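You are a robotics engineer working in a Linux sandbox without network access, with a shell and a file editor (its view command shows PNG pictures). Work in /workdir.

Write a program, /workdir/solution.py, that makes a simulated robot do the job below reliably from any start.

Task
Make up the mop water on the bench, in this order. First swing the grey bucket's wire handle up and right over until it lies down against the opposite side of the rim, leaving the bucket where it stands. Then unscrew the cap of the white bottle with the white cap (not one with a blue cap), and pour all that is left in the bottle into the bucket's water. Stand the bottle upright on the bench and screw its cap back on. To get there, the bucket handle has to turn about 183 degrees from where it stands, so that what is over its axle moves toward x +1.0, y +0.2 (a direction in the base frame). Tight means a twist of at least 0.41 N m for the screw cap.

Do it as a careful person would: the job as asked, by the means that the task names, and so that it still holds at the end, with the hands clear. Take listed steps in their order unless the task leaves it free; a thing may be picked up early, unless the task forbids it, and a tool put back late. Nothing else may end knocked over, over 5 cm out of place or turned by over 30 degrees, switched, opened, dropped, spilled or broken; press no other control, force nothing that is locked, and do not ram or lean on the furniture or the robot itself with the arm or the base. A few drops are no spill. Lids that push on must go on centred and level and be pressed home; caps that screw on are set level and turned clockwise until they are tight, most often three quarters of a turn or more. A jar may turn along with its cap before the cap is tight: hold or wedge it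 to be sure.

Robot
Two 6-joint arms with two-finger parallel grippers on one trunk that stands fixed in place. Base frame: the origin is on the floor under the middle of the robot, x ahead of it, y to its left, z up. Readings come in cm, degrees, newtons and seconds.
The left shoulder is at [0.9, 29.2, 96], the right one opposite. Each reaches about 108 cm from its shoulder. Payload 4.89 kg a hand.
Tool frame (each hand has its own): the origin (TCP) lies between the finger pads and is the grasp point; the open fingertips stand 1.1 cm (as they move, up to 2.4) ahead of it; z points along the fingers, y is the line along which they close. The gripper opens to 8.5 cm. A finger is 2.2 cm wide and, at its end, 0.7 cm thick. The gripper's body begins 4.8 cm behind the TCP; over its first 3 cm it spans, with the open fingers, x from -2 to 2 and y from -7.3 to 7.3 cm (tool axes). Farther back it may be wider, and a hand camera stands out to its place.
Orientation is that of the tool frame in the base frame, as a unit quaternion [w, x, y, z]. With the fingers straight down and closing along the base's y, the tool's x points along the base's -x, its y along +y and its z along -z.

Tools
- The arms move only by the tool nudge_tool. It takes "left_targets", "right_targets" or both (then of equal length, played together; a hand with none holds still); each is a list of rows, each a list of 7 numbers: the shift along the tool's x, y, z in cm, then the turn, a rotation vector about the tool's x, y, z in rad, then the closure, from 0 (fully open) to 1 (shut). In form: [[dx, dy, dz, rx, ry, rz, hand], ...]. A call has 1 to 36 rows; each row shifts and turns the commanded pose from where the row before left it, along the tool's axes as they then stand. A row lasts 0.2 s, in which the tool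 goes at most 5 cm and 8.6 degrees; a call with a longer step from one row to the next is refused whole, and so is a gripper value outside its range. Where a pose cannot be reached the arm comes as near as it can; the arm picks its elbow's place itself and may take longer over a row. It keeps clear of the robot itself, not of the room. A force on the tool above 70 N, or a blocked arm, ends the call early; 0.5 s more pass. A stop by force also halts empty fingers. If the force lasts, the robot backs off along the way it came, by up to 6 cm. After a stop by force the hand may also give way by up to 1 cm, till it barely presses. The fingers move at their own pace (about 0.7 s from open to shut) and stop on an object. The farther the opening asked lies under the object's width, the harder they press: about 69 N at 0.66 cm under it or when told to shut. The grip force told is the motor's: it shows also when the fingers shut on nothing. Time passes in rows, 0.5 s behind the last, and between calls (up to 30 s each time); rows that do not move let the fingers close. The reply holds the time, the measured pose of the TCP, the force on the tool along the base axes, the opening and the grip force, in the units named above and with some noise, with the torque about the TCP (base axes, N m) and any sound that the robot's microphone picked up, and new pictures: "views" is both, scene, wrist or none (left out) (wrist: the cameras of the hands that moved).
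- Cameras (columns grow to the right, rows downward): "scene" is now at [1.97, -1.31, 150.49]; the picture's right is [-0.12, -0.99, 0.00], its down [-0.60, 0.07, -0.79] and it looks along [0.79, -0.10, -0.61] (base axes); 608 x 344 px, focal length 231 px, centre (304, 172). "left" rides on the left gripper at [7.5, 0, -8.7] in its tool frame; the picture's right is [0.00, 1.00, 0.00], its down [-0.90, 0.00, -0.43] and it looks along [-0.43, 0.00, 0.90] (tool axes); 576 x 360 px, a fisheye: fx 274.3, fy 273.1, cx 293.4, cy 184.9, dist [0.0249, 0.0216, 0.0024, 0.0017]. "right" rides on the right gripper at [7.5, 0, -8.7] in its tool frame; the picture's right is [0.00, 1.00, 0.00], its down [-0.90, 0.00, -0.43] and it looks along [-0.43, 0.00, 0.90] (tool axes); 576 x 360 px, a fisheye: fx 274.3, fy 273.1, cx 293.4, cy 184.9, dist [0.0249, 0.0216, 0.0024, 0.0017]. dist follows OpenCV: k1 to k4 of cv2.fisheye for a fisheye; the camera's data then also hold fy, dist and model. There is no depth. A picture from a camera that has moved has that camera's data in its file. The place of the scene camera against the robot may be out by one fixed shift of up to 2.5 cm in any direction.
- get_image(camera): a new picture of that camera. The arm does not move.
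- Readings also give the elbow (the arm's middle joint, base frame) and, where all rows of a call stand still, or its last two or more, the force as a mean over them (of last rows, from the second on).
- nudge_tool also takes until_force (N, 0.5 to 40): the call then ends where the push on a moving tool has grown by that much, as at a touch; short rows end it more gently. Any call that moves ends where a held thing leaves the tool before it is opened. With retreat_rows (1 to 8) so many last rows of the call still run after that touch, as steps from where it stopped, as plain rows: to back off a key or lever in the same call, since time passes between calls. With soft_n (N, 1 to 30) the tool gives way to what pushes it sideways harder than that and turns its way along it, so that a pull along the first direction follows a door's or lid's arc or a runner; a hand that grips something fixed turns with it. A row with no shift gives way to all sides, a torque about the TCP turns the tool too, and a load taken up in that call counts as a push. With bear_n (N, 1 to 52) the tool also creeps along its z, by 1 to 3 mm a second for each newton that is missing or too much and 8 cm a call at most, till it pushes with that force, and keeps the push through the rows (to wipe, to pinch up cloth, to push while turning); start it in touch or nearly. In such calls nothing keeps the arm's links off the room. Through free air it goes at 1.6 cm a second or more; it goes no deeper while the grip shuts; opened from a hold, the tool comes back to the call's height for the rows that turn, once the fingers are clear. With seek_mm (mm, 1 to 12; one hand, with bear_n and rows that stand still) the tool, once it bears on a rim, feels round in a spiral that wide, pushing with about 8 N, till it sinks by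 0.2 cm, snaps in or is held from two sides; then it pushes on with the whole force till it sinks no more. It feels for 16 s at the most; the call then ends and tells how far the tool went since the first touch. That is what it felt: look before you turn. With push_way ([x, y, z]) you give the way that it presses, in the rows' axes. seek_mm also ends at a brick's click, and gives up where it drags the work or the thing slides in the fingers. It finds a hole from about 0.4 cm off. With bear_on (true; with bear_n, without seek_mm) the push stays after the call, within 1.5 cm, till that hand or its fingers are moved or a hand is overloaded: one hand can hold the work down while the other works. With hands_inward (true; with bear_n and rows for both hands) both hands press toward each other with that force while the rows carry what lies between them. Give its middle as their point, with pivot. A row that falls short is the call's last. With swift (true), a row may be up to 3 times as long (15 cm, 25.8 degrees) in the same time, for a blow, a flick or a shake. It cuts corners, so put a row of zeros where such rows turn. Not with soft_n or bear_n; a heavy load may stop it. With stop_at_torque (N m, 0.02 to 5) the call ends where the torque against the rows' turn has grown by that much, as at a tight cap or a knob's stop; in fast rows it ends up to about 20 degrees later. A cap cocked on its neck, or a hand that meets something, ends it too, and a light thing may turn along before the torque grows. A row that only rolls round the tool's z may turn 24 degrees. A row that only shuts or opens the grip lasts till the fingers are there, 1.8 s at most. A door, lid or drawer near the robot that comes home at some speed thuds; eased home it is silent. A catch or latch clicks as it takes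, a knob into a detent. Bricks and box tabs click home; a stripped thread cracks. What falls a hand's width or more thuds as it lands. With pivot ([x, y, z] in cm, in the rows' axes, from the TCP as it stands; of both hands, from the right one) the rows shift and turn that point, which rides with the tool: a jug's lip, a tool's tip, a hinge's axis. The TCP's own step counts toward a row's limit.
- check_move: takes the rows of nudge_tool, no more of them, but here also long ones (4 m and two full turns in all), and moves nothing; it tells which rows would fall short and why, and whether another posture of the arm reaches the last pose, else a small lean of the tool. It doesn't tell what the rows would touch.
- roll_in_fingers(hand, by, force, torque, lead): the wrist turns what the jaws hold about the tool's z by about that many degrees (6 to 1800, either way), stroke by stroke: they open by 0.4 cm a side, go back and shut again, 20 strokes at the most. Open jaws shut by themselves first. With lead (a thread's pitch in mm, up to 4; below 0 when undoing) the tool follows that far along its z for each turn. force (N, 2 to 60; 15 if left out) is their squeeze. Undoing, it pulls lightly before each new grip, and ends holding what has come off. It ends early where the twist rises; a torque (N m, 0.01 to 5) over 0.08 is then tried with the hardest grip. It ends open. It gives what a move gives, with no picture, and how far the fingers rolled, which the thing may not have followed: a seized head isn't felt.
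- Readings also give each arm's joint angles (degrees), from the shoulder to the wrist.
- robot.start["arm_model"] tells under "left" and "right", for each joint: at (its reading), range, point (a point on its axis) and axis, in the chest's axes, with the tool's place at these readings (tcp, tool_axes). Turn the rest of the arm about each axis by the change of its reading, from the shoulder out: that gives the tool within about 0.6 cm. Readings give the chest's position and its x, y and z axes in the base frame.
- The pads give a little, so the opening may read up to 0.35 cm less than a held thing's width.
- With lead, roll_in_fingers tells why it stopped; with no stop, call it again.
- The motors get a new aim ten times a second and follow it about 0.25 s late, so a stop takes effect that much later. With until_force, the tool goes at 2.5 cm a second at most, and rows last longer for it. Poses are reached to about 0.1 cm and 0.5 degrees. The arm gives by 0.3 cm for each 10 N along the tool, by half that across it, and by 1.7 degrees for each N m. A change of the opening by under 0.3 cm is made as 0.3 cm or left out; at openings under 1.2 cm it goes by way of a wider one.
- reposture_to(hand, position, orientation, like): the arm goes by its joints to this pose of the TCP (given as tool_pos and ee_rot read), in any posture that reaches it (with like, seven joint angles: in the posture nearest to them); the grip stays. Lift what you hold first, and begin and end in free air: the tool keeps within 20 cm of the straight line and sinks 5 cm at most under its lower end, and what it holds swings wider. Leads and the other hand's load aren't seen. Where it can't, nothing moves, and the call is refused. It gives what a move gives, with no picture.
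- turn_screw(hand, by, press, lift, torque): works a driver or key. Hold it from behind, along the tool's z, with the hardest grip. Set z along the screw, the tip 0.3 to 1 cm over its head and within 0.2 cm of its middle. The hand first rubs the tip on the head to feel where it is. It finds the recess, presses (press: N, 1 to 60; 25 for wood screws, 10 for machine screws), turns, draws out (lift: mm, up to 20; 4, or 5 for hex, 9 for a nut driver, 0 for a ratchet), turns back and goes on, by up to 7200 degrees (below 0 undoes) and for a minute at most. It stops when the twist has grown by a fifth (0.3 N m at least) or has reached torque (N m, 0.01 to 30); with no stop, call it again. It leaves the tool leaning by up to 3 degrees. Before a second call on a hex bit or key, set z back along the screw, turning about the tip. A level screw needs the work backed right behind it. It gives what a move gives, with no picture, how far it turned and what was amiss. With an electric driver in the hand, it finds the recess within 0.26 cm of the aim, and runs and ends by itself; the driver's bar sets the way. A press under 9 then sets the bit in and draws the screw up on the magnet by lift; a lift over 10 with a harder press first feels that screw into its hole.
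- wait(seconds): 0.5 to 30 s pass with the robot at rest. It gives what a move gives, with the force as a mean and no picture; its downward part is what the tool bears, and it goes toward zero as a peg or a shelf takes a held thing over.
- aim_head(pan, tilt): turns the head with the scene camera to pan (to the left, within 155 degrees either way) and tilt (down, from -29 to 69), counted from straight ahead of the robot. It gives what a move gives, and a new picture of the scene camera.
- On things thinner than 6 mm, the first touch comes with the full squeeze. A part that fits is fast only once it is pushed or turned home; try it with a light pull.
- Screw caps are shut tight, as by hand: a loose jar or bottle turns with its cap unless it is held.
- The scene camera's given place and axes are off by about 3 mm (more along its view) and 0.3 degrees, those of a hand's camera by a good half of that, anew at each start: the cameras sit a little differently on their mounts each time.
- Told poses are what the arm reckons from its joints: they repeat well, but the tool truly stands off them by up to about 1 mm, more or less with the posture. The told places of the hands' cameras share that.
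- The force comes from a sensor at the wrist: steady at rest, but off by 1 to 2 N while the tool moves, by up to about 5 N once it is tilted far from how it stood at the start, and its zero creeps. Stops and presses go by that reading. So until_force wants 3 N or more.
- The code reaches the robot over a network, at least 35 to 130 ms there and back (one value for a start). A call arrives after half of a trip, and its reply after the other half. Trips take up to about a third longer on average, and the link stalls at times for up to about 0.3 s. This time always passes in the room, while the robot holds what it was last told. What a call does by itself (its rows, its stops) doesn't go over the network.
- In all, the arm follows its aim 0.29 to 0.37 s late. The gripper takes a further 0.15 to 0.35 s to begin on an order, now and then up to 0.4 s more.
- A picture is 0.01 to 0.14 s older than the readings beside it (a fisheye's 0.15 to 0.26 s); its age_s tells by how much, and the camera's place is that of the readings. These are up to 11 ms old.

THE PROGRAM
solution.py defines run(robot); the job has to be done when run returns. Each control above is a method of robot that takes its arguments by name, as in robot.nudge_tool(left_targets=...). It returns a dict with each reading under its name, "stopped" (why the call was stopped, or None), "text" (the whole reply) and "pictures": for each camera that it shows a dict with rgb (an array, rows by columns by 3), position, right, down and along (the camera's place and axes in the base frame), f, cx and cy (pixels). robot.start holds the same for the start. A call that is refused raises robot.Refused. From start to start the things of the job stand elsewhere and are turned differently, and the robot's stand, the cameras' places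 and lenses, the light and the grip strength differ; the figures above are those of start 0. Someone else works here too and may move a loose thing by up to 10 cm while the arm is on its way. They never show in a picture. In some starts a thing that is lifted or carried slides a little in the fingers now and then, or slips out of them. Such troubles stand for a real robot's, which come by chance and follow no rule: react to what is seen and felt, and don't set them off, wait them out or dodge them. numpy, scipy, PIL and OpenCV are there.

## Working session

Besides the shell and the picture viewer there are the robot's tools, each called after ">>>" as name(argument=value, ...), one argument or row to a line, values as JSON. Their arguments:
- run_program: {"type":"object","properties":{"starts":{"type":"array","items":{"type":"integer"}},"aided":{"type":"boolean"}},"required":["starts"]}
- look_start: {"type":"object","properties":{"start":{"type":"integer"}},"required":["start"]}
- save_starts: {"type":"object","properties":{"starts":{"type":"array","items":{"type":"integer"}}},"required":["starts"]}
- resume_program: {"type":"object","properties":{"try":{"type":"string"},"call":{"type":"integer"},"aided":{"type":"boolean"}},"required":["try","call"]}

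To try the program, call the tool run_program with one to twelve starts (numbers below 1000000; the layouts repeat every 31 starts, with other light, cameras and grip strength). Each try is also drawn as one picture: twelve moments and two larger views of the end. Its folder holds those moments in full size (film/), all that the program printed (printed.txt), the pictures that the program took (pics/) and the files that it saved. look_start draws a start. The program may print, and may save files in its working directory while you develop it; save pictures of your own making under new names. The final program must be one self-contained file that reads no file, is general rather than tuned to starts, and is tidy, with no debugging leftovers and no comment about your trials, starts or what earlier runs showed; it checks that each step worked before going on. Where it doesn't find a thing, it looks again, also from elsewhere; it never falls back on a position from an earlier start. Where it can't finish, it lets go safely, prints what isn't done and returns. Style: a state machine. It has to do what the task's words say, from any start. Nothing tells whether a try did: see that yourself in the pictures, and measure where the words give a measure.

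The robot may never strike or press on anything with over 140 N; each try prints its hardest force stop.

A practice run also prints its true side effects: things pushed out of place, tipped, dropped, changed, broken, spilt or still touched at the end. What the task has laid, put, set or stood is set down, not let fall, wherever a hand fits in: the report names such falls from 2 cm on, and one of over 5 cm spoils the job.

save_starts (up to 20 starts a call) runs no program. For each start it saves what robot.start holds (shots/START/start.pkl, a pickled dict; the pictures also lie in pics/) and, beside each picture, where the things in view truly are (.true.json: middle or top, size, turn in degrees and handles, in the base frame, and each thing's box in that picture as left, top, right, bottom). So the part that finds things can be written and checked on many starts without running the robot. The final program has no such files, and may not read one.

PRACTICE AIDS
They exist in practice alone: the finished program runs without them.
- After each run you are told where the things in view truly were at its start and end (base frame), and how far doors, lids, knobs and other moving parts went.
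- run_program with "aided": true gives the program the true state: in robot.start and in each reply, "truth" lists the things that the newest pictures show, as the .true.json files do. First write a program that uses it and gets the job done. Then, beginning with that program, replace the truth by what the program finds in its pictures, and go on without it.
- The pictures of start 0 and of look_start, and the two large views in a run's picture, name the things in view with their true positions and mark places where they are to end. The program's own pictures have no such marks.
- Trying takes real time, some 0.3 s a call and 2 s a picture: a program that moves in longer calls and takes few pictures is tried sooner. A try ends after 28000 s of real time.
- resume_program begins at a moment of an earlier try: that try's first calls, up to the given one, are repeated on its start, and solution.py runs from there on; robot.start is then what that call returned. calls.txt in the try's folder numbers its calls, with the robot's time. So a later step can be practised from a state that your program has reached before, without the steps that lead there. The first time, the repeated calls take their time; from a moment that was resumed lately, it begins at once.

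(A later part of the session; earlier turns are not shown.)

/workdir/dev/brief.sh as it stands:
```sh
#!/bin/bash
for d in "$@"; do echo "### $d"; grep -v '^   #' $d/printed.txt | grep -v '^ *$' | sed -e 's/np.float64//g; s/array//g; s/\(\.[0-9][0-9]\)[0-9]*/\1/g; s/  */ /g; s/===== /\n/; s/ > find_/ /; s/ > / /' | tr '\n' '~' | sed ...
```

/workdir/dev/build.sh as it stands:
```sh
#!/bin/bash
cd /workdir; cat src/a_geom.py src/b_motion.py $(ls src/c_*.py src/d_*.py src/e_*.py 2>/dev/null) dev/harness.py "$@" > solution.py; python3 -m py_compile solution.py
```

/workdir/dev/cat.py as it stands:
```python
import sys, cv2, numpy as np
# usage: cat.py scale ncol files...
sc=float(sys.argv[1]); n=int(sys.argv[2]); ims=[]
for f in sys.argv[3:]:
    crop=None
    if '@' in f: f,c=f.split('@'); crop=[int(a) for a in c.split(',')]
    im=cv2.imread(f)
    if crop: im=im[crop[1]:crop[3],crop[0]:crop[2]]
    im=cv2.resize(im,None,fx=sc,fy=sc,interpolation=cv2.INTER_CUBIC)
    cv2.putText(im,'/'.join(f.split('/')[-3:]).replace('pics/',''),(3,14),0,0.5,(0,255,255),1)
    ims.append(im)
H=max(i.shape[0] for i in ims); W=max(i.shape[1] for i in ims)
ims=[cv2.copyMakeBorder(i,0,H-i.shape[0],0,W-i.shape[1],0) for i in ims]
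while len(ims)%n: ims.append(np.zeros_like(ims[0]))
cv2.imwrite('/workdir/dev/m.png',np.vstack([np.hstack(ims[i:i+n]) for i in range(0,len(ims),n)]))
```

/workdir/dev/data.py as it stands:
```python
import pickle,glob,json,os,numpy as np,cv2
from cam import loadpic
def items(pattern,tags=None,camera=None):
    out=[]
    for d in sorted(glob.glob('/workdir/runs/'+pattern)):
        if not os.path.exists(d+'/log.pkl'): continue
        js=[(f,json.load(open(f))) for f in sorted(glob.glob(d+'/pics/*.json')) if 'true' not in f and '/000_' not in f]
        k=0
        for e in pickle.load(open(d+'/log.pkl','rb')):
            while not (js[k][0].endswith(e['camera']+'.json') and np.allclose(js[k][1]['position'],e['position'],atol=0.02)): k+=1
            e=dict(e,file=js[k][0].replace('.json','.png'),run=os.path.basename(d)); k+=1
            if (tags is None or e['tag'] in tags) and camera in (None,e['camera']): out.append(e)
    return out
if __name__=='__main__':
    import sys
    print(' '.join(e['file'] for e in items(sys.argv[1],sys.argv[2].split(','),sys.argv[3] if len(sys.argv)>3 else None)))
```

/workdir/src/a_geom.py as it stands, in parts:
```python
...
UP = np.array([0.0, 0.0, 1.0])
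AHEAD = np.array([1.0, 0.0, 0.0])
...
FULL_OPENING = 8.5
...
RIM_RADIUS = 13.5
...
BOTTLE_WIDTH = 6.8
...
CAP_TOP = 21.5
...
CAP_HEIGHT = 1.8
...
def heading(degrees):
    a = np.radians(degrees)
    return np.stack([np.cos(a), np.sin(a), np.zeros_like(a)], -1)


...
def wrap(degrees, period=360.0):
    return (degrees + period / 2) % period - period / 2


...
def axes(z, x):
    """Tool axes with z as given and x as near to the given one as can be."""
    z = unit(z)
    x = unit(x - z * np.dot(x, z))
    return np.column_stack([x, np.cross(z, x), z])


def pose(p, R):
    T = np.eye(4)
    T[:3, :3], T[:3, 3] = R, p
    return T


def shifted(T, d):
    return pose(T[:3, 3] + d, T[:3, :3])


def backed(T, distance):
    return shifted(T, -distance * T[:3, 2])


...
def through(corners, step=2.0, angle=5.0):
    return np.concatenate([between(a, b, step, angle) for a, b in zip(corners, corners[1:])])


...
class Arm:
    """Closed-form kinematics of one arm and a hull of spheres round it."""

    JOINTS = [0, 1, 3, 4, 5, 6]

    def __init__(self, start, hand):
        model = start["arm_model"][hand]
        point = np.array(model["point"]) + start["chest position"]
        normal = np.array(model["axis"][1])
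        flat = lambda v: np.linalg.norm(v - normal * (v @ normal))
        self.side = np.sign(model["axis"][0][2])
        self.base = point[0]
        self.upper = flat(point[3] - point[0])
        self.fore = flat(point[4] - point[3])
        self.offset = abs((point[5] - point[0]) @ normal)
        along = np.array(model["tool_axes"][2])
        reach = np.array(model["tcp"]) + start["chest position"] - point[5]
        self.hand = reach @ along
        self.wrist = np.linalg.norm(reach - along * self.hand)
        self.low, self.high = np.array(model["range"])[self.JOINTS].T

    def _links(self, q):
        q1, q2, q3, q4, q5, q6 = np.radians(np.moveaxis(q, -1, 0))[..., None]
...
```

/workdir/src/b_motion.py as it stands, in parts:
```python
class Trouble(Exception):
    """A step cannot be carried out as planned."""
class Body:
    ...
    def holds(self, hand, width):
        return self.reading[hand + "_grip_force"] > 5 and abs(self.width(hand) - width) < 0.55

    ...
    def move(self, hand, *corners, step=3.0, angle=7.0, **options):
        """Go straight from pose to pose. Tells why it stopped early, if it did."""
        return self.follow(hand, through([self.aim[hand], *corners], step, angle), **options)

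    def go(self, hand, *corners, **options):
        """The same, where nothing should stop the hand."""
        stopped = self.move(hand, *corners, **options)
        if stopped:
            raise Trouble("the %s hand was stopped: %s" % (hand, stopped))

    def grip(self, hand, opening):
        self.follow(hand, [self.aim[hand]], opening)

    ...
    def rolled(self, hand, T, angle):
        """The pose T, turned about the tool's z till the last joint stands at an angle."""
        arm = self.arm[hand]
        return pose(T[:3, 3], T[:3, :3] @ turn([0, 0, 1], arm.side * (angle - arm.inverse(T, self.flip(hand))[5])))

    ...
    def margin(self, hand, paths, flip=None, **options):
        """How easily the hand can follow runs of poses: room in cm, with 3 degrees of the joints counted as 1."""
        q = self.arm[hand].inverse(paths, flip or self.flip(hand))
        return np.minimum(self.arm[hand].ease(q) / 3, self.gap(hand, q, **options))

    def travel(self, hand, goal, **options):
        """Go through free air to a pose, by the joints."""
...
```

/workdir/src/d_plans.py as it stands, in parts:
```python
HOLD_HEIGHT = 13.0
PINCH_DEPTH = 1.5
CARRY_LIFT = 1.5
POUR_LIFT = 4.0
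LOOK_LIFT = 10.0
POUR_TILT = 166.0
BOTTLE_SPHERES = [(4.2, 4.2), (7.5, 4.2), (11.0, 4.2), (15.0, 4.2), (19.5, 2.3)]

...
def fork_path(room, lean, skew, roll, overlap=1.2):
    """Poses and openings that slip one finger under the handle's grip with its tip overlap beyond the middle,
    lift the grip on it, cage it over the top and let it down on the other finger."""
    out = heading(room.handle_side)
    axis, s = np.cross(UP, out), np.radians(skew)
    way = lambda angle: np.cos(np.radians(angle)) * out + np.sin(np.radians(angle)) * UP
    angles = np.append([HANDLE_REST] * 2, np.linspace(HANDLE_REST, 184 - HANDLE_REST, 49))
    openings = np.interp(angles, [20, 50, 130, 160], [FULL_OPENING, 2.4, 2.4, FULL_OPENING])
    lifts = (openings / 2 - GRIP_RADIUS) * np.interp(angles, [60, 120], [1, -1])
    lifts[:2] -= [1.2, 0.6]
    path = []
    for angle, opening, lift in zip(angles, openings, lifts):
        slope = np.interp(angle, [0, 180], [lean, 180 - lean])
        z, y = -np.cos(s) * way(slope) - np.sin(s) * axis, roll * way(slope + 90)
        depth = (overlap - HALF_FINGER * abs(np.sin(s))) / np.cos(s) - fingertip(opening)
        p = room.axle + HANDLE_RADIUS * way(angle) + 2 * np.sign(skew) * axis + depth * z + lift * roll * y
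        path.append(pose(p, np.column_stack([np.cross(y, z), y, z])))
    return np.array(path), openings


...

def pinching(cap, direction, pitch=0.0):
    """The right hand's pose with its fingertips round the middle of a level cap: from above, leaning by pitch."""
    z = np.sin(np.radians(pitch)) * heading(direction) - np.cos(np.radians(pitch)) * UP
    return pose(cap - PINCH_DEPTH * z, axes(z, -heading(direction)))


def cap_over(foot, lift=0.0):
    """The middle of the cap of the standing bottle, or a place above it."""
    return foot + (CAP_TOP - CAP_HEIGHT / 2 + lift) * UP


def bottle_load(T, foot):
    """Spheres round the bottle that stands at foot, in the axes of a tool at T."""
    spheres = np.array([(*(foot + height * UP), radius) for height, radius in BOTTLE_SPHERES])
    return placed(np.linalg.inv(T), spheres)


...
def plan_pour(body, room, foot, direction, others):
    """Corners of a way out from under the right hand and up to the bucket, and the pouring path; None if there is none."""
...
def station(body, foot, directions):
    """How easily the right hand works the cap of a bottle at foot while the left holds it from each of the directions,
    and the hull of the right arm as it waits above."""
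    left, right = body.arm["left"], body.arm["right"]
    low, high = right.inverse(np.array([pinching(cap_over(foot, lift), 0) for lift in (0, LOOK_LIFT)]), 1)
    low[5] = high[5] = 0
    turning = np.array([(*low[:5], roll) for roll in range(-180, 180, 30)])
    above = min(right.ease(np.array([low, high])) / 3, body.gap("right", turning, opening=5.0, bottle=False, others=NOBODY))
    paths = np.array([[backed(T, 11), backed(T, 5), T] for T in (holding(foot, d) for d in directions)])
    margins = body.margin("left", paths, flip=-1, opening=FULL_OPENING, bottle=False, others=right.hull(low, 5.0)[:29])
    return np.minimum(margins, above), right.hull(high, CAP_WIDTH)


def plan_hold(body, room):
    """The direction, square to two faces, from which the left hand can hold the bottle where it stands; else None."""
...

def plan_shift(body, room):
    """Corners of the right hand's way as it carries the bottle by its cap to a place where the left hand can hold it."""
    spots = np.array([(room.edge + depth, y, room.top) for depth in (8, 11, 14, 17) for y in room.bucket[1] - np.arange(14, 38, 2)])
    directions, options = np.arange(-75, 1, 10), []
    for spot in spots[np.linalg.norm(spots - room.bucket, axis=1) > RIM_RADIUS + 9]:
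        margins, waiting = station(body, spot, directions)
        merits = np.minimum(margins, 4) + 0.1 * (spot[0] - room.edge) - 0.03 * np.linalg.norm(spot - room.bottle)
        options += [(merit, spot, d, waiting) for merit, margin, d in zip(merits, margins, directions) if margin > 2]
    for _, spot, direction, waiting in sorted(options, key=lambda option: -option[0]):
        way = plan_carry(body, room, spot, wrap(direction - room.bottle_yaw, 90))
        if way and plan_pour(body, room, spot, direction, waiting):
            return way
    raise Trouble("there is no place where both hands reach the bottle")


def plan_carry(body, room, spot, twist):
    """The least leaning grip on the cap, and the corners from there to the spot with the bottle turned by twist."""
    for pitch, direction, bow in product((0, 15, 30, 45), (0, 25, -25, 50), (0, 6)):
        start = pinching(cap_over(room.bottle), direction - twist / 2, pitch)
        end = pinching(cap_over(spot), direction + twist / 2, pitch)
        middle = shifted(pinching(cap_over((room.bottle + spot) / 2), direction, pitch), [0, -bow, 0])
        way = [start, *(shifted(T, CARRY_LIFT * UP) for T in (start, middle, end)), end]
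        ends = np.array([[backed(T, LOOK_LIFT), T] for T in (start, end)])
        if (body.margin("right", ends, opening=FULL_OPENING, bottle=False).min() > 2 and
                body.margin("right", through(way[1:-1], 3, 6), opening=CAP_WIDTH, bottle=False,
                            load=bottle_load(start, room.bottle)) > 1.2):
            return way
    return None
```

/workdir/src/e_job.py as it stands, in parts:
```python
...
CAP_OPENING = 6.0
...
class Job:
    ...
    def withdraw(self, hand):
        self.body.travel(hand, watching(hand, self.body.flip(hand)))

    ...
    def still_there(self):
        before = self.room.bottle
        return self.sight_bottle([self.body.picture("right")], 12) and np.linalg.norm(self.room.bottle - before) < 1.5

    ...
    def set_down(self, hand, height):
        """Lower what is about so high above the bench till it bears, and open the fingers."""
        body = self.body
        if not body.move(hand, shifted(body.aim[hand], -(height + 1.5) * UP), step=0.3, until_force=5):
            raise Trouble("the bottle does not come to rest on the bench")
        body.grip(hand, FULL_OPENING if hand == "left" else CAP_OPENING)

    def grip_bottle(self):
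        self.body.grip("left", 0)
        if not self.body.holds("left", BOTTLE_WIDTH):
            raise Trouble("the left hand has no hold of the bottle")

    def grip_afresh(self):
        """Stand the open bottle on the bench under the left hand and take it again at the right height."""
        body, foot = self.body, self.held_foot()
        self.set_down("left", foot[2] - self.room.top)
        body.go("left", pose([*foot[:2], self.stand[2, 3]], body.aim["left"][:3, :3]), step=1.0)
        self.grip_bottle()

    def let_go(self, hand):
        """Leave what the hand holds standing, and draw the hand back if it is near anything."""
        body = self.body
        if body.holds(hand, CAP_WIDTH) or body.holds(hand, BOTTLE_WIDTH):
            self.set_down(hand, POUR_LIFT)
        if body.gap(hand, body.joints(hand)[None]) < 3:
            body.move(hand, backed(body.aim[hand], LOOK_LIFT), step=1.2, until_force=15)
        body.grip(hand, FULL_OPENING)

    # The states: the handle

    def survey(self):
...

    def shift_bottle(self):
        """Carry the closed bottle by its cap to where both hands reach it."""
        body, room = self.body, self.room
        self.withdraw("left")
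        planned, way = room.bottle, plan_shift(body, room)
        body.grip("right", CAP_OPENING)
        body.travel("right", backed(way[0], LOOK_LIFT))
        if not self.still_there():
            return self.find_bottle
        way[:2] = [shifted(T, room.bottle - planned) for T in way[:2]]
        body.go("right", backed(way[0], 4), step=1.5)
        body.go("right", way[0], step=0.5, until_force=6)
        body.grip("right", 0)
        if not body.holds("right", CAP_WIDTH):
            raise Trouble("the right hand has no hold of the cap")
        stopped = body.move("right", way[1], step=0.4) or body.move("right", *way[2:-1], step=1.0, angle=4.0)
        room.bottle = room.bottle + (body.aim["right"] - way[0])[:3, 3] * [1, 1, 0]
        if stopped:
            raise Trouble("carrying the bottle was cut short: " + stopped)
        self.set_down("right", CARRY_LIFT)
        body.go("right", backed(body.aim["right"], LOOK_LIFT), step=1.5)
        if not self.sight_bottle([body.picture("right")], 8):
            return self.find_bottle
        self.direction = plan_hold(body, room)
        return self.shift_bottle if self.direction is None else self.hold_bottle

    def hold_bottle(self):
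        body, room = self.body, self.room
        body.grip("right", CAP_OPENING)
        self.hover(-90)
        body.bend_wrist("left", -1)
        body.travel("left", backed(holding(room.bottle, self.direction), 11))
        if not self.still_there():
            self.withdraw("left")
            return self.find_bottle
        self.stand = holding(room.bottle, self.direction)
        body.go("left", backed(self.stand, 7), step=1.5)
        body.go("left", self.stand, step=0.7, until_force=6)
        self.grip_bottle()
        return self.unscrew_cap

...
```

View /workdir/dev/m.png

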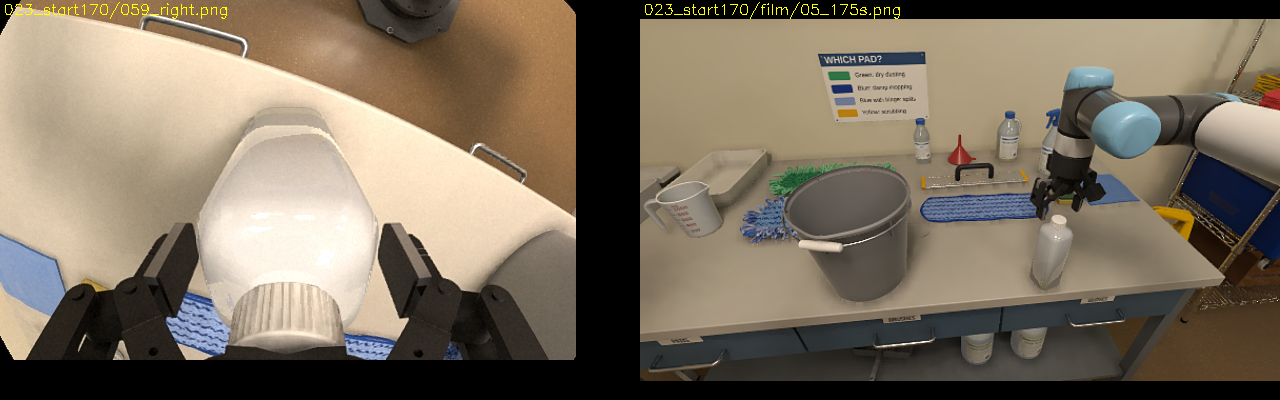

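```bash
cd /workdir && for d in runs/019* runs/020*; do awk '/===== swing_handle/{f=1} /===== survey/{f=0} f' $d/printed.txt | grep -E 'STOP|heard|plan_swing' | sed -E "s/ p=.*(STOP: stopped in row [0-9]+).*/ \1/; s/ p=.*heard/ heard/" | tr '\n' ' ' | cut -c1-330 | sed "s|^|$d |"; echo; done; dev/brief.sh runs/020_start186 runs/020_start177 runs/020_start184 | grep -v '^survey'
```

```text
runs/019_start100   > plan_swing ('left', 45, -15, 1)   > plan_swing ('left', 45, -45, 1)    #30 nudge {'until_force': 12} t=85.8 Lx20 STOP: stopped in row 16   > plan_swing ('left', 45, -45, 1) 

runs/019_start101   > plan_swing ('left', 45, -45, 1) 

runs/019_start104   > plan_swing ('left', 45, -15, 1) 

runs/019_start106   > plan_swing ('left', 45, -30, 1) 


runs/019_start109   > plan_swing ('left', 45, -45, -1)    #14 nudge {'until_force': 12} t=42.5 Lx20 STOP: stopped in row 17 

runs/019_start115   > plan_swing ('right', 45, -30, 1) 

runs/019_start118   > plan_swing ('left', 45, -45, 1) 

runs/019_start124   > plan_swing ('left', 45, -45, -1) 


runs/019_start149   > plan_swing ('left', 45, -45, 1)    #12 nudge {'until_force': 7} t=25.6 Lx11 STOP: stopped in row 11   > plan_swing ('left', 45, -45, 1)    #28 nudge {'until_force': 12} t=70.7 Lx20 STOP: stopped in row 17 

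runs/019_start155   > plan_swing ('left', 45, -45, 1) 

runs/020_start168   > plan_swing ('left', 45, -30, 1)    #12 nudge {'until_force': 7} t=27.9 Lx11 STOP: stopped in row 11   > plan_swing ('left', 45, -30, -1)    #26 nudge {'until_force': 7} t=62.6 Lx11 STOP: stopped in row 11   > plan_swing ('left', 45, -30, -1) 

runs/020_start170   > plan_swing ('right', 37, -55, -1) 

runs/020_start171   > plan_swing ('left', 45, -45, 1) 

runs/020_start177   > plan_swing ('right', 45, -30, 1) 

runs/020_start180   > plan_swing ('left', 45, -45, 1) 

runs/020_start182   > plan_swing ('left', 45, -30, 1) 

runs/020_start184   > plan_swing ('left', 45, -30, 1) 

runs/020_start186   > plan_swing ('left', 45, -45, 1) 

### runs/020_start186
 survey  bucket (([62.08, 6.42, 86. ]), (0.59))  edge 47.33  bottle (([ 70.39, -19.37, 86. ]), (-4.5), (0.55))
find_handle  handle ((192.0), (1.5), (0.72))
swing_handle  plan_swing ('left', 45, -45, 1)  settle 1 (([63.11, 4.94, 85.37]), (0.44))  settle 3 (([62.32, 6.51, 85.69]), (0.52))  handle ((190.5), (3.0), (0.69))
find_handle  handle ((7.5), (25.5), (0.04))  handle ((9.0), (10.5), (0.21))
find_bottle  bottle (([ 70.66, -19.19, 86. ]), (79.5), (0.68))  plan_hold None
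shift_bottle  bottle (([ 70.69, -19.19, 86. ]), (79.5), (0.65))  bottle (([ 58.42, -29.6 , 86. ]), (75.0), (0.67))  plan_hold -15.0
hold_bottle  bottle (([ 58.35, -29.7 , 86. ]), (75.0), (0.68))
unscrew_cap  bottle (([ 58.39, -30.05, 86. ]), (75.0), (0.71))  felt 107.52
lift_bottle  held_bottle (([ 50.36, -18.96, 90.09]), (0.34))
pour
stand_bottle  held_bottle (([ 60.3 , 7.12, 117.36]), (0.36))  held_bottle (([ 57.95, -29.48, 90.31]), (0.30))
seat_cap  bottle (([ 58.7 , -29.61, 86.03]), (75.0), (0.45))
tighten_cap  felt 107.49
finish  bottle (([ 58.66, -29.58, 86.03]), (75.0), (0.68)) The mop water is made up. 

### runs/020_start177
 survey  bucket (([63.7 , 8.04, 85.81]), (0.59))  edge 47.45  bottle (([ 69.74, -33.21, 85.81]), (34.5), (0.65))
find_handle  handle ((283.5), (1.5), (0.62))
swing_handle  plan_swing ('right', 45, -30, 1)  settle 1 (([63.78, 8.12, 85.97]), (0.47))  settle 3 (([63.61, 8.04, 85.97]), (0.54))  handle ((282.0), (3.0), (0.60))
find_handle  handle ((22.5), (12.0), (0.05))  handle ((49.5), (28.5), (0.31))  handle ((51.0), (54.0), (0.29))  handle ((100.5), (54.0), (0.37))
find_bottle  bottle (([ 69.78, -33.05, 86. ]), (40.5), (0.75))  plan_hold None
shift_bottle  bottle (([ 69.78, -33.01, 86. ]), (34.5), (0.67))  bottle (([ 58.6 , -28.03, 86. ]), (70.5), (0.71))  plan_hold -19.5
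hold_bottle  bottle (([ 58.7 , -27.88, 86. ]), (75.0), (0.75))
unscrew_cap  bottle (([ 58.69, -27.75, 86. ]), (70.5), (0.59))  felt 107.44
lift_bottle  held_bottle (([ 51.25, -16.63, 89.94]), (0.31))
pour
stand_bottle  held_bottle (([ 62.67, 9.47, 117.49]), (0.32))  held_bottle (([ 58.01, -27.89, 90.01]), (0.30))
seat_cap  bottle (([ 58.74, -28.08, 85.95]), (75.0), (0.42))
tighten_cap  felt 107.46
finish  bottle (([ 58.77, -28.18, 85.95]), (70.5), (0.69)) finish: the left hand was stopped: the pose is out of reach
recover The mop water is made up. 

### runs/020_start184
 survey  bucket (([66.7, 22.5, 85.7]), (0.58))  edge 52.2  bottle (([ 79.55, -17. , 85.7 ]), (45.0), (0.58))
find_handle  handle ((280.5), (3.0), (0.60))
swing_handle  plan_swing ('left', 45, -30, 1)  settle 1 (([66.91, 22.81, 85.79]), (0.49))  settle 3 (([66.7 , 22.57, 85.79]), (0.54))  handle ((280.5), (3.0), (0.56))
find_handle  handle ((40.5), (67.5), (0.06))  handle ((100.5), (4.5), (0.40))
find_bottle  bottle (([ 79.47, -17.08, 85.74]), (45.0), (0.63))  plan_hold None
shift_bottle  bottle (([ 79.47, -17.01, 85.74]), (40.5), (0.56))  bottle (([ 69.2 , -13.4 , 85.74]), (79.5), (0.68))  plan_hold -10.5
hold_bottle  bottle (([ 69.33, -13.36, 85.74]), (-4.5), (0.71))
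unscrew_cap  bottle (([ 69.29, -13.18, 85.74]), (-4.5), (0.69))  felt 107.52
lift_bottle  held_bottle (([53.99, -4.6 , 89.94]), (0.30))
pour
stand_bottle  held_bottle (([ 65.92, 24.41, 117.5 ]), (0.29))  held_bottle (([ 68.96, -12.89, 90.01]), (0.22))
seat_cap  bottle (([ 69.53, -12.77, 86.03]), (0.0), (0.42))
tighten_cap  felt 107.51
finish  bottle (([ 69.36, -13.09, 86.03]), (-4.5), (0.65)) finish: the left hand was stopped: the pose is out of reach
recover The mop water is made up. 
```

```bash
cd /workdir && for s in 177 184 186 182; do awk '/===== finish/{f=1} f' runs/020_start$s/printed.txt | cut -c1-520 | grep -v '^ *$'; done; cd dev; python3 cat.py 1.0 2 $(python3 data.py 020_start177 survey,find_handle | tr ' ' '\n' | tail -5)
```

```text
===== finish
   #125 nudge  t=354.0 Lx1 p=[58.07,-27.93,99.01] F=[-2.2,-3.3,-0.9] T=[-0.14,-0.16,0.51] w=8.48 g=0.0 q=[54,47,0,66,24,-124,0]
   #126 nudge  t=356.7 Lx10 p=[47.72,-24.27,98.98] F=[-2.0,-3.5,-1.3] T=[-0.16,-0.19,0.52] w=8.48 g=0.0 q=[59,38,0,83,32,-130,0]
   #128 get_i {'camera': 'right'} t=None
  > find_bottle (array([ 58.77, -28.18,  85.95]), np.float64(70.5), np.float64(0.6902313509322445))
   #129 nudge  t=364.0 Lx36 p=[20.41,4.22,117.36] F=[-0.2,-4.2,-0.4] T=[-0.67,-0.05,0.02] w=8.48 g=0.1 q=[33,-9,0,159,119,-64,-84] || left hand out of reach, approached as far as the arm can: row 22 (row 22: the arm would meet the robot's body; short by 0.7 cm and 2.0 degrees)
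finish: the left hand was stopped: the pose is out of reach
   #130 get_i {'camera': 'scene'} t=None
   #131 get_i {'camera': 'left'} t=None
   #132 get_i {'camera': 'right'} t=None
===== recover
   #133 nudge  t=365.7 Rx1 p=[58.73,-28.02,118.08] F=[0.1,0.1,-0.2] T=[-0.03,0.03,0.0] w=8.52 g=0.1 q=[1,5,0,79,84,90,0]
   #134 nudge  t=366.6 Lx1 p=[20.45,4.21,117.38] F=[0.0,-4.1,-0.6] T=[-0.68,-0.07,0.01] w=8.48 g=0.0 q=[33,-9,0,159,120,-64,-84]
The mop water is made up.
===== finish
   #118 nudge  t=325.1 Lx1 p=[69.01,-12.89,98.73] F=[1.6,1.5,-1.5] T=[-0.05,-0.24,-0.11] w=8.53 g=0.0 q=[40,42,0,77,29,-120,0]
   #119 nudge  t=327.8 Lx10 p=[58.2,-10.96,98.72] F=[1.3,1.3,-1.0] T=[-0.05,-0.14,-0.06] w=8.53 g=0.0 q=[46,33,0,93,36,-126,0]
   #121 get_i {'camera': 'right'} t=None
  > find_bottle (array([ 69.36, -13.09,  86.03]), np.float64(-4.5), np.float64(0.6572736449701914))
   #122 nudge  t=333.5 Lx36 p=[31.62,19.51,90.73] F=[1.1,1.2,-0.8] T=[-0.04,-0.12,-0.05] w=8.53 g=0.0 q=[42,2,0,159,68,-124,-80] || left hand out of reach, approached as far as the arm can: row 13 (row 13: the arm would meet the robot's body; short by 2.2 cm and 4.0 degrees)
finish: the left hand was stopped: the pose is out of reach
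   #123 get_i {'camera': 'scene'} t=None
   #124 get_i {'camera': 'left'} t=None
   #125 get_i {'camera': 'right'} t=None
===== recover
   #126 nudge  t=335.0 Rx1 p=[69.52,-12.73,118.11] F=[-0.3,-0.5,-0.9] T=[0.08,-0.06,-0.01] w=8.53 g=0.0 q=[14,29,0,48,77,90,0]
   #127 nudge  t=335.9 Lx1 p=[31.65,19.48,90.74] F=[1.0,1.0,-0.7] T=[-0.04,-0.1,-0.03] w=8.53 g=0.1 q=[42,2,0,159,68,-124,-80]
The mop water is made up.
===== finish
   #117 nudge  t=323.8 Lx1 p=[57.95,-29.42,98.99] F=[2.1,2.4,-6.1] T=[-0.31,-0.94,-0.45] w=8.48 g=0.1 q=[56,51,0,59,21,-131,0]
   #118 nudge  t=326.5 Lx10 p=[47.34,-26.57,98.97] F=[2.8,2.1,-6.3] T=[-0.31,-0.99,-0.42] w=8.48 g=0.1 q=[62,43,0,75,28,-137,0]
   #120 get_i {'camera': 'right'} t=None
  > find_bottle (array([ 58.66, -29.58,  86.03]), np.float64(75.0), np.float64(0.6809373218411523))
   #121 nudge  t=337.7 Lx36 p=[54.67,33.43,150.47] F=[2.7,1.8,-3.2] T=[-0.17,-0.38,-0.24] w=8.48 g=0.1 q=[-19,0,0,106,118,-65,-124]
   #122 nudge  t=343.0 Lx23 p=[34.87,58.83,130.25] F=[1.1,1.5,-2.5] T=[-0.44,-0.14,-0.29] w=8.48 g=0.2 q=[-83,6,0,98,216,-57,-168]
   #123 nudge  t=346.9 Rx16 p=[37.25,-53.74,138.99] F=[3.5,-1.2,0.0] T=[0.12,0.31,0.38] w=6.05 g=0.0 q=[-71,-10,0,62,20,59,-142]
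The mop water is made up.
===== finish
   #113 nudge  t=312.5 Lx1 p=[57.84,-31.07,98.99] F=[-1.2,-3.0,1.7] T=[-0.01,0.32,0.43] w=8.53 g=0.0 q=[56,54,0,55,19,-132,0]
   #114 nudge  t=315.2 Lx10 p=[47.25,-28.23,98.93] F=[-0.6,-3.0,1.7] T=[0.0,0.33,0.39] w=8.53 g=0.1 q=[63,45,0,72,27,-138,0]
   #116 get_i {'camera': 'right'} t=None
  > find_bottle (array([ 58.69, -31.37,  86.05]), np.float64(64.5), np.float64(0.6895807500780441))
   #117 nudge  t=325.3 Lx36 p=[38.53,22.89,136.18] F=[-3.0,-3.4,2.5] T=[-0.16,0.31,-0.05] w=8.53 g=0.1 q=[-10,-2,0,134,154,-63,-115]
   #118 nudge  t=330.8 Lx24 p=[34.78,58.8,130.28] F=[-1.6,-2.6,2.3] T=[0.35,0.17,0.29] w=8.53 g=0.1 q=[-83,6,0,98,216,-57,-168]
   #119 nudge  t=334.6 Rx15 p=[37.54,-53.89,138.9] F=[0.4,2.1,0.4] T=[-0.24,0.07,-0.06] w=6.05 g=0.0 q=[-70,-9,0,61,20,59,-142]
The mop water is made up.
```

View /workdir/dev/m.png

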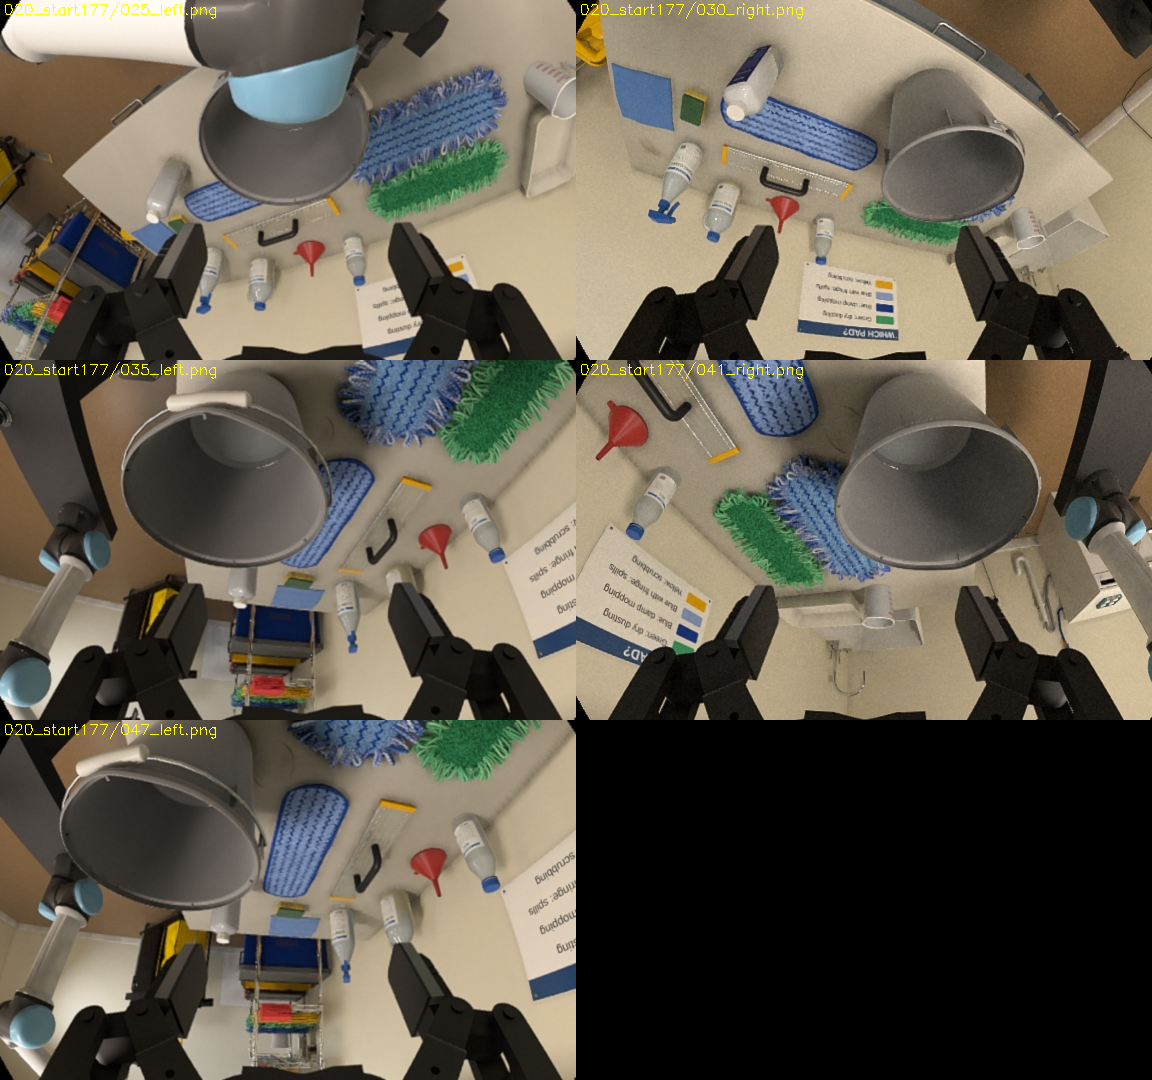

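```bash
cd /workdir && cat dev/p7.py dev/p1.py dev/rooms.py && python3 - <<'E'
p='src/a_geom.py'; s=open(p).read()
s=s.replace('''        self.low, self.high = np.array(model["range"])[self.JOINTS].T
''','''        self.low, self.high = np.array(model["range"])[self.JOINTS].T
        self.high[2] = min(self.high[2], self.TIGHTEST_FOLD)
''').replace('''    JOINTS = [0, 1, 3, 4, 5, 6]
''','''    JOINTS = [0, 1, 3, 4, 5, 6]
    TIGHTEST_FOLD = 155.0
''')
open(p,'w').write(s)
p='src/d_plans.py'; s=open(p).read()
s=s.replace('''PINCH_DEPTH = 1.5
CARRY_LIFT = 1.5
''','''CLASP_HEIGHT = 17.3
PINCH_DEPTH = 1.5
CARRY_LIFT = 1.0
''').replace('LOOK_LIFT = 10.0\n','LOOK_LIFT = 10.0\nCLASP_APPROACH = 14.0\n')
a=s.index('def pinching('); b=s.index('def bottle_load(')
s=s[:a]+'''def clasping(foot, direction, pitch):
    """The right hand's pose round the top of the standing bottle's body: from above, leaning by pitch."""
    z = np.sin(np.radians(pitch)) * heading(direction) - np.cos(np.radians(pitch)) * UP
    return pose(foot + CLASP_HEIGHT * UP, axes(z, -heading(direction)))


def pinching(foot, lift=0.0):
    """The right hand's pose, from straight above, with its fingertips round the standing bottle's cap or over it."""
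    return pose(foot + (CAP_TOP - CAP_HEIGHT / 2 + PINCH_DEPTH + lift) * UP, axes(-UP, -AHEAD))


'''+s[b:]
s=s.replace('pinching(cap_over(foot, lift), 0)','pinching(foot, lift)')
a=s.index('def plan_shift(')
s=s[:a]+'''def plan_shift(body, room):
    """Corners of the right hand's way as it carries the bottle to where the left hand can hold it, and from which direction."""
    spots = np.array([(room.edge + depth, y, room.top) for depth in (8, 11, 14, 17) for y in room.bucket[1] - np.arange(14, 38, 2)])
    directions, options = np.arange(-75, 1, 10), []
    for spot in spots[np.linalg.norm(spots - room.bucket, axis=1) > RIM_RADIUS + 9]:
        margins, waiting = station(body, spot, directions)
        merits = np.minimum(margins, 4) + 0.1 * (spot[0] - room.edge) - 0.03 * np.linalg.norm(spot - room.bottle)
        options += [(merit, spot, d, waiting) for merit, margin, d in zip(merits, margins, directions) if margin > 2]
    for _, spot, direction, waiting in sorted(options, key=lambda option: -option[0])[:60]:
        way = plan_carry(body, room, spot, wrap(direction - room.bottle_yaw, 90))
        if way and plan_pour(body, room, spot, direction, waiting):
            return way, direction
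    raise Trouble("there is no place where both hands reach the bottle")


def plan_carry(body, room, spot, twist):
    """Corners from the least leaning grip on two faces of the bottle to the spot, with the bottle turned by twist."""
    faces = sorted(wrap(room.bottle_yaw + np.arange(0, 360, 90)), key=lambda face: abs(face + twist / 2))
    for pitch, face, bow in product((0, 15, 30, 45), faces[:3], (0, 6)):
        start, end = clasping(room.bottle, face, pitch), clasping(spot, face + twist, pitch)
        middle = clasping((room.bottle + spot) / 2 - [0, bow, 0], face + twist / 2, pitch)
        way = [start, *(shifted(T, CARRY_LIFT * UP) for T in (start, middle, end)), end]
        ends = np.array([[backed(T, back) for back in (CLASP_APPROACH, 7, 0)] for T in (start, end)])
        if (body.margin("right", ends, opening=FULL_OPENING, bottle=False).min() > 1.5 and
                body.margin("right", through(way[1:-1], 3, 6), opening=BOTTLE_WIDTH, bottle=False,
                            load=bottle_load(start, room.bottle)) > 0.7):
            return way
    return None
'''
s=s.replace("np.interp(angles, [20, 50, 130, 160]","np.interp(angles, [40, 72, 125, 155]").replace("np.interp(angles, [60, 120], [1, -1])","np.interp(angles, [72, 120], [1, -1])")
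open(p,'w').write(s)
E
grep -n "cap_over\|pinching" src/*.py
```

```text
from p1 import *
rng=np.random.default_rng(int(sys.argv[1])); bad=0
for k in range(62):
    s=k%31; r=true_room(Room,s)
    which='bottle' if k<40 else 'bucket'
    while True:
        d=heading(rng.uniform(0,360))*rng.uniform(6,10); p=getattr(r,which)+d
        other=r.bucket if which=='bottle' else r.bottle
        if p[0]>r.edge+(4.5 if which=='bottle' else 10) and np.linalg.norm(p-other)>19.5: break
    setattr(r,which,p); r.bottle_yaw=rng.uniform(0,90)
    ok,o=test(s,r,which=='bucket')
    if not ok or 'pitch 0' not in o and 'spot' in o: print(which,ok,o)
import time,sys
for f in ('a_geom','b_motion','d_plans'): exec(open(f'/workdir/src/{f}.py').read())
from rooms import *
np.set_printoptions(precision=1,suppress=True,linewidth=200)
class Fake:
    def __init__(s,d): s.start=d
def setq(b,h,T,flip):
    q=b.arm[h].inverse(T,flip); b.reading=dict(b.reading); b.reading[h+'_joint angles']=np.insert(q,2,0); assert b.arm[h].ease(q[None])>0,(h,q)
def test(s,room,swing=True):
    b=Body(Fake(load(s)),room); t=time.time(); o=f'{s:2d} B{room.bucket[:2]} b{room.bottle[:2]} e{room.edge:.0f} '; ok=True
    if swing:
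      try:
        c=plan_swing(b,room); path,_=fork_path(room,*c[1:]); o+=f"{str(c):24s} m={b.margin(c[0],path,opening=8.5,fingers=False,others=NOBODY):.1f} "
      except Trouble as e: o+=str(e); ok=False
    setq(b,'left',watching('left',1),1); setq(b,'right',watching('right',1),1)
    try:
        d=plan_hold(b,room)
        if d is None:
            spot,way=plan_shift(b,room); tw=wrap(bearing(way[-1][:3,1])-bearing(way[0][:3,1]))
            o+=f'spot {spot[:2]} dB={np.linalg.norm((spot-room.bucket)[:2]):.0f} pitch {np.degrees(np.arccos(-way[0][2,2])):.0f} tw {tw:.0f} '
            room.bottle=spot; room.bottle_yaw+=tw; d=plan_hold(b,room)
            if d is None: raise Trouble('NO HOLD')
        m,w=station(b,room.bottle,[d]); W,P=plan_pour(b,room,room.bottle,d,w)
        o+=f'hold {d:.0f} m={m[0]:.1f} out {W[1][:2,3]} pour {bearing(P[0][:3,2]):.0f} {np.sign(P[20][1,0]):.0f}'
    except Trouble as e: o+=str(e); ok=False
    return ok,o+f' {time.time()-t:.1f}s'
if __name__=='__main__':
  for s in range(31):
    print(test(s,true_room(Room,s))[1])
from truth import *
import json
EDG=json.load(open('/workdir/dev/edges.json'))
def true_room(Room,s):
    th=truth(s%31); r=Room(); r.top=86.0; r.edge=EDG[str(s%31)]
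    r.bucket=np.array([*th['bucket']['centre'][:2],86.0]); r.bottle=np.array([*th['neutral cleaner bottle']['centre'][:2],86.0])
    r.bottle_yaw=th['neutral cleaner bottle']['yaw']; r.handle_side=th['bucket']['yaw']-90
    return r
src/d_plans.py:77:def pinching(foot, lift=0.0):
src/d_plans.py:124:    low, high = right.inverse(np.array([pinching(foot, lift) for lift in (0, LOOK_LIFT)]), 1)
src/e_job.py:53:        above = pinching(cap_over(self.room.bottle, LOOK_LIFT), 0)
src/e_job.py:65:        return pose(cap_over(self.room.bottle, PINCH_DEPTH), body.aim["right"][:3, :3])
src/e_job.py:175:        if not self.sight_bottle(self.look("right", cap_over(self.room.bottle), 30, 0, (65, 55, 45)), 14):
src/e_job.py:251:        body.go("right", pose(cap_over(room.bottle, PINCH_DEPTH + LOOK_LIFT), body.aim["right"][:3, :3]), step=1.5)
src/e_job.py:358:            body.go("right", pose(cap_over(self.room.bottle, PINCH_DEPTH + LOOK_LIFT), body.aim["right"][:3, :3]), step=1.0)
```

```bash
cd /workdir && python3 - <<'E'
p='src/e_job.py'; s=open(p).read()
s=s.replace('''        above = pinching(cap_over(self.room.bottle, LOOK_LIFT), 0)
        self.body.travel("right", self.body.rolled("right", above, angle))
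''','''        self.body.travel("right", self.body.rolled("right", pinching(self.room.bottle, LOOK_LIFT), angle))

    def over_neck(self, lift):
        """The right hand's pose, rolled as it is, round the screwed-on cap or so far above it."""
        return pose(pinching(self.room.bottle, lift)[:3, 3], self.body.aim["right"][:3, :3])
''')
s=s.replace('''pose(cap_over(self.room.bottle, PINCH_DEPTH), body.aim["right"][:3, :3])''','self.over_neck(0)')
s=s.replace('''pose(cap_over(room.bottle, PINCH_DEPTH + LOOK_LIFT), body.aim["right"][:3, :3])''','self.over_neck(LOOK_LIFT)')
s=s.replace('''pose(cap_over(self.room.bottle, PINCH_DEPTH + LOOK_LIFT), body.aim["right"][:3, :3])''','self.over_neck(LOOK_LIFT)')
s=s.replace('cap_over(self.room.bottle), 30','self.room.bottle + CAP_TOP * UP, 30')
a=s.index('    def shift_bottle(self):'); b=s.index('    def hold_bottle(self):')
s=s[:a]+'''    def shift_bottle(self):
        """Carry the closed bottle, low over the bench, to where both hands reach it."""
        body, room = self.body, self.room
        self.withdraw("left")
        planned, (way, self.direction) = room.bottle, plan_shift(body, room)
        body.grip("right", FULL_OPENING)
        body.travel("right", backed(way[0], CLASP_APPROACH))
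        if not self.still_there():
            return self.find_bottle
        way[:2] = [shifted(T, room.bottle - planned) for T in way[:2]]
        body.go("right", backed(way[0], 8), step=1.5)
        body.move("right", way[0], step=0.5, until_force=5)
        if np.linalg.norm((body.aim["right"] - way[0])[:3, 3]) > 0.8:
            raise Trouble("the right hand does not get round the bottle")
        self.grip_bottle("right")
        stopped = body.move("right", way[1], step=0.4) or body.move("right", *way[2:-1], step=1.0, angle=4.0)
        room.bottle = np.append(body.aim["right"][:2, 3], room.top)
        if stopped:
            raise Trouble("carrying the bottle was cut short: " + stopped)
        self.set_down("right", CARRY_LIFT)
        body.go("right", backed(body.aim["right"], CLASP_APPROACH), step=1.5)
        return self.hold_bottle if self.still_there() else self.find_bottle

'''+s[b:]
s=s.replace('''    def grip_bottle(self):
        self.body.grip("left", 0)
        if not self.body.holds("left", BOTTLE_WIDTH):
            raise Trouble("the left hand has no hold of the bottle")
''','''    def grip_bottle(self, hand):
        self.body.grip(hand, 0)
        if not self.body.holds(hand, BOTTLE_WIDTH):
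            raise Trouble("the %s hand has no hold of the bottle" % hand)
''').replace('self.grip_bottle()','self.grip_bottle("left")')
s=s.replace('body.grip(hand, FULL_OPENING if hand == "left" else CAP_OPENING)','body.grip(hand, FULL_OPENING)')
s=s.replace('''        body.grip(hand, FULL_OPENING)
        return self.survey
''','''        body.grip(hand, FULL_OPENING)
        self.withdraw(hand)
        return self.survey
''')
open(p,'w').write(s)
p='dev/p1.py'; s=open(p).read()
s=s.replace("spot,way=plan_shift(b,room);","way,d=plan_shift(b,room); spot=np.append(way[-1][:2,3],86);").replace("room.bottle_yaw+=tw; d=plan_hold(b,room)","room.bottle_yaw+=tw")
open(p,'w').write(s)
E
cd dev; python3 p1.py
```

```text
 0 B[62.3  6.6] b[ 70.7 -19.2] e47 ('left', 45, -45, 1)     m=1.4 spot [ 58.4 -29.4] dB=36 pitch 0 tw -4 hold -15 m=3.8 out [ 50.9 -18.8] pour -30 -1 0.8s
 1 B[66. 15.] b[ 67.4 -20.1] e47 ('left', 45, -15, 1)     m=1.5 spot [ 61.4 -21. ] dB=36 pitch 0 tw -28 hold -15 m=4.3 out [ 53.9 -10.4] pour -30 1 0.7s
 2 B[63. 23.] b[ 71. -25.] e47 ('left', 45, 0, 1)       m=1.1 spot [ 64.4 -13. ] dB=36 pitch 0 tw -15 hold -5 m=3.7 out [55.2 -3.8] pour -30 -1 0.7s
 3 B[62.1  9.8] b[ 66.9 -36.1] e47 ('left', 45, -30, 1)     m=1.4 hold -25 m=2.3 out [ 54.9 -24.1] pour -30 -1 1.2s
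 4 B[66. 15.] b[ 74.6 -26.6] e47 ('left', 45, -15, 1)     m=1.5 spot [ 61.4 -21. ] dB=36 pitch 0 tw 21 hold -15 m=4.3 out [ 53.9 -10.4] pour -45 -1 0.7s
 5 B[66. 15.] b[ 64.5 -31.7] e47 ('left', 45, -15, 1)     m=1.5 spot [ 61.4 -21. ] dB=36 pitch 0 tw 44 hold -15 m=4.3 out [ 53.9 -10.4] pour -15 -1 0.7s
 6 B[71. 20.] b[ 75.2 -15.1] e52 ('left', 45, -15, 1)     m=1.5 spot [ 69.4 -14. ] dB=34 pitch 0 tw -30 hold -5 m=4.2 out [60.2 -4.8] pour -45 -1 0.7s
 7 B[56.4 10.2] b[ 58.1 -29.5] e42 ('left', 45, -15, 1)     m=1.5 hold -11 m=3.0 out [ 47.4 -16.3] pour -30 -1 0.5s
 8 B[69.8 -3.6] b[ 73.3 -37.4] e52 ('left', 45, -45, -1)    m=1.2 spot [ 60.4 -39.6] dB=37 pitch 0 tw 16 hold -25 m=4.0 out [ 53.2 -24.2] pour -30 1 0.7s
 9 B[69.5 22.1] b[ 79.2 -27.9] e52 ('left', 45, 0, 1)       m=1.1 spot [ 69.4 -13.9] dB=36 pitch 0 tw -13 hold -5 m=4.2 out [60.2 -4.7] pour -30 -1 0.7s
10 B[61. 15.] b[ 56.2 -25.3] e42 ('left', 45, -15, 1)     m=1.5 spot [ 56.4 -21. ] dB=36 pitch 0 tw -23 hold -15 m=4.1 out [ 48.9 -10.4] pour -30 -1 0.7s
11 B[64.1 22.3] b[ 74.3 -28.1] e47 ('left', 45, -15, 1)     m=1.5 hold -28 m=3.4 out [ 59.3 -20.1] pour -30 -1 1.2s
12 B[62.3 12.7] b[ 64.1 -21.5] e47 ('left', 45, 0, 1)       m=1.1 spot [ 58.4 -23.3] dB=36 pitch 0 tw 19 hold -15 m=4.0 out [ 50.9 -12.7] pour -30 -1 0.6s
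13 B[56.3 22.3] b[ 60.6 -28.2] e42 ('left', 45, -30, 1)     m=1.5 hold -37 m=1.4 out [ 47. -18.] pour -30 -1 1.2s
14 B[66. 15.] b[ 60.3 -18.8] e47 ('left', 45, -15, 1)     m=1.5 hold -15 m=3.4 out [52.8 -8.2] pour -30 -1 0.5s
15 B[62.3 18.7] b[ 55.  -28.9] e47 ('right', 37, -55, -1)   m=1.2 spot [ 64.4 -17.3] dB=36 pitch 0 tw -25 hold -5 m=3.3 out [55.2 -8.1] pour -30 -1 0.6s
16 B[67.6  3.9] b[ 65.3 -23.6] e52 ('left', 45, -45, -1)    m=1.4 spot [ 63.4 -32.1] dB=36 pitch 0 tw 21 hold -15 m=4.2 out [ 53.6 -18.2] pour -15 -1 0.8s
17 B[69.2 17.1] b[ 70.2 -25.1] e52 ('left', 45, -30, 1)     m=1.4 spot [ 69.4 -18.9] dB=36 pitch 0 tw 25 hold -5 m=3.7 out [57.4 -6.9] pour -30 -1 0.8s
18 B[61. 20.] b[ 58.3 -16. ] e42 ('left', 45, -15, 1)     m=1.5 hold -9 m=3.5 out [49.8 -6.2] pour -15 -1 0.5s
19 B[63.1 21.6] b[ 70.1 -22.7] e47 ('left', 45, -15, 1)     m=1.5 spot [ 64.4 -14.4] dB=36 pitch 0 tw -16 hold -5 m=3.6 out [55.2 -5.2] pour 0 1 0.7s
20 B[61. 10.] b[ 68.6 -39.2] e42 ('left', 45, -30, 1)     m=1.4 spot [ 56.4 -26. ] dB=36 pitch 0 tw 41 hold -15 m=3.8 out [ 48.9 -15.4] pour -30 -1 0.7s
21 B[71. 20.] b[ 69.6 -29.8] e52 ('left', 45, -15, 1)     m=1.5 hold -39 m=3.0 out [ 56.4 -19.1] pour -30 1 1.0s
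22 B[63.6  8. ] b[ 69.8 -32.9] e47 ('right', 45, -45, 1)    m=1.4 spot [ 58.4 -28. ] dB=36 pitch 0 tw 37 hold -15 m=3.9 out [ 50.9 -17.4] pour -30 1 0.6s
23 B[64.3 15.6] b[ 64.3 -16.7] e47 ('left', 45, -15, 1)     m=1.5 spot [ 64.4 -18.4] dB=34 pitch 0 tw -35 hold -5 m=3.3 out [52.4 -6.4] pour -15 -1 0.8s
24 B[61.5 22. ] b[ 63.4 -25.5] e47 ('left', 45, 0, 1)       m=1.1 spot [ 64.4 -14. ] dB=36 pitch 0 tw -36 hold -5 m=3.6 out [55.2 -4.8] pour -30 1 0.7s
25 B[61.   8.1] b[ 63.8 -39.1] e47 ('left', 45, -45, 1)     m=1.4 hold -29 m=2.5 out [ 52.6 -26.3] pour -30 -1 1.2s
26 B[57.9 17.8] b[ 64.9 -29.7] e42 ('left', 45, 0, 1)       m=1.1 spot [ 53.4 -18.2] dB=36 pitch 0 tw 30 hold -15 m=3.9 out [45.9 -7.6] pour -30 1 0.6s
27 B[63.2  4.5] b[ 64.4 -17.8] e47 ('left', 45, -30, 1)     m=1.4 spot [ 58.4 -31.5] dB=36 pitch 15 tw 39 hold -15 m=3.6 out [ 48.6 -17.6] pour -30 1 0.7s
28 B[66. 15.] b[ 74.9 -32.1] e47 ('left', 45, -15, 1)     m=1.5 spot [ 61.4 -21. ] dB=36 pitch 0 tw 16 hold -15 m=4.3 out [ 53.9 -10.4] pour -30 -1 0.6s
29 B[66.8 22.4] b[ 79.6 -17. ] e52 ('left', 45, -15, 1)     m=1.5 spot [ 69.4 -13.6] dB=36 pitch 0 tw 42 hold -5 m=3.8 out [60.2 -4.4] pour -30 -1 0.6s
30 B[60.6 22.6] b[ 58.  -16.2] e47 ('left', 45, 0, 1)       m=1.1 hold -17 m=4.4 out [50.9 -5.3] pour -30 1 0.5s
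```

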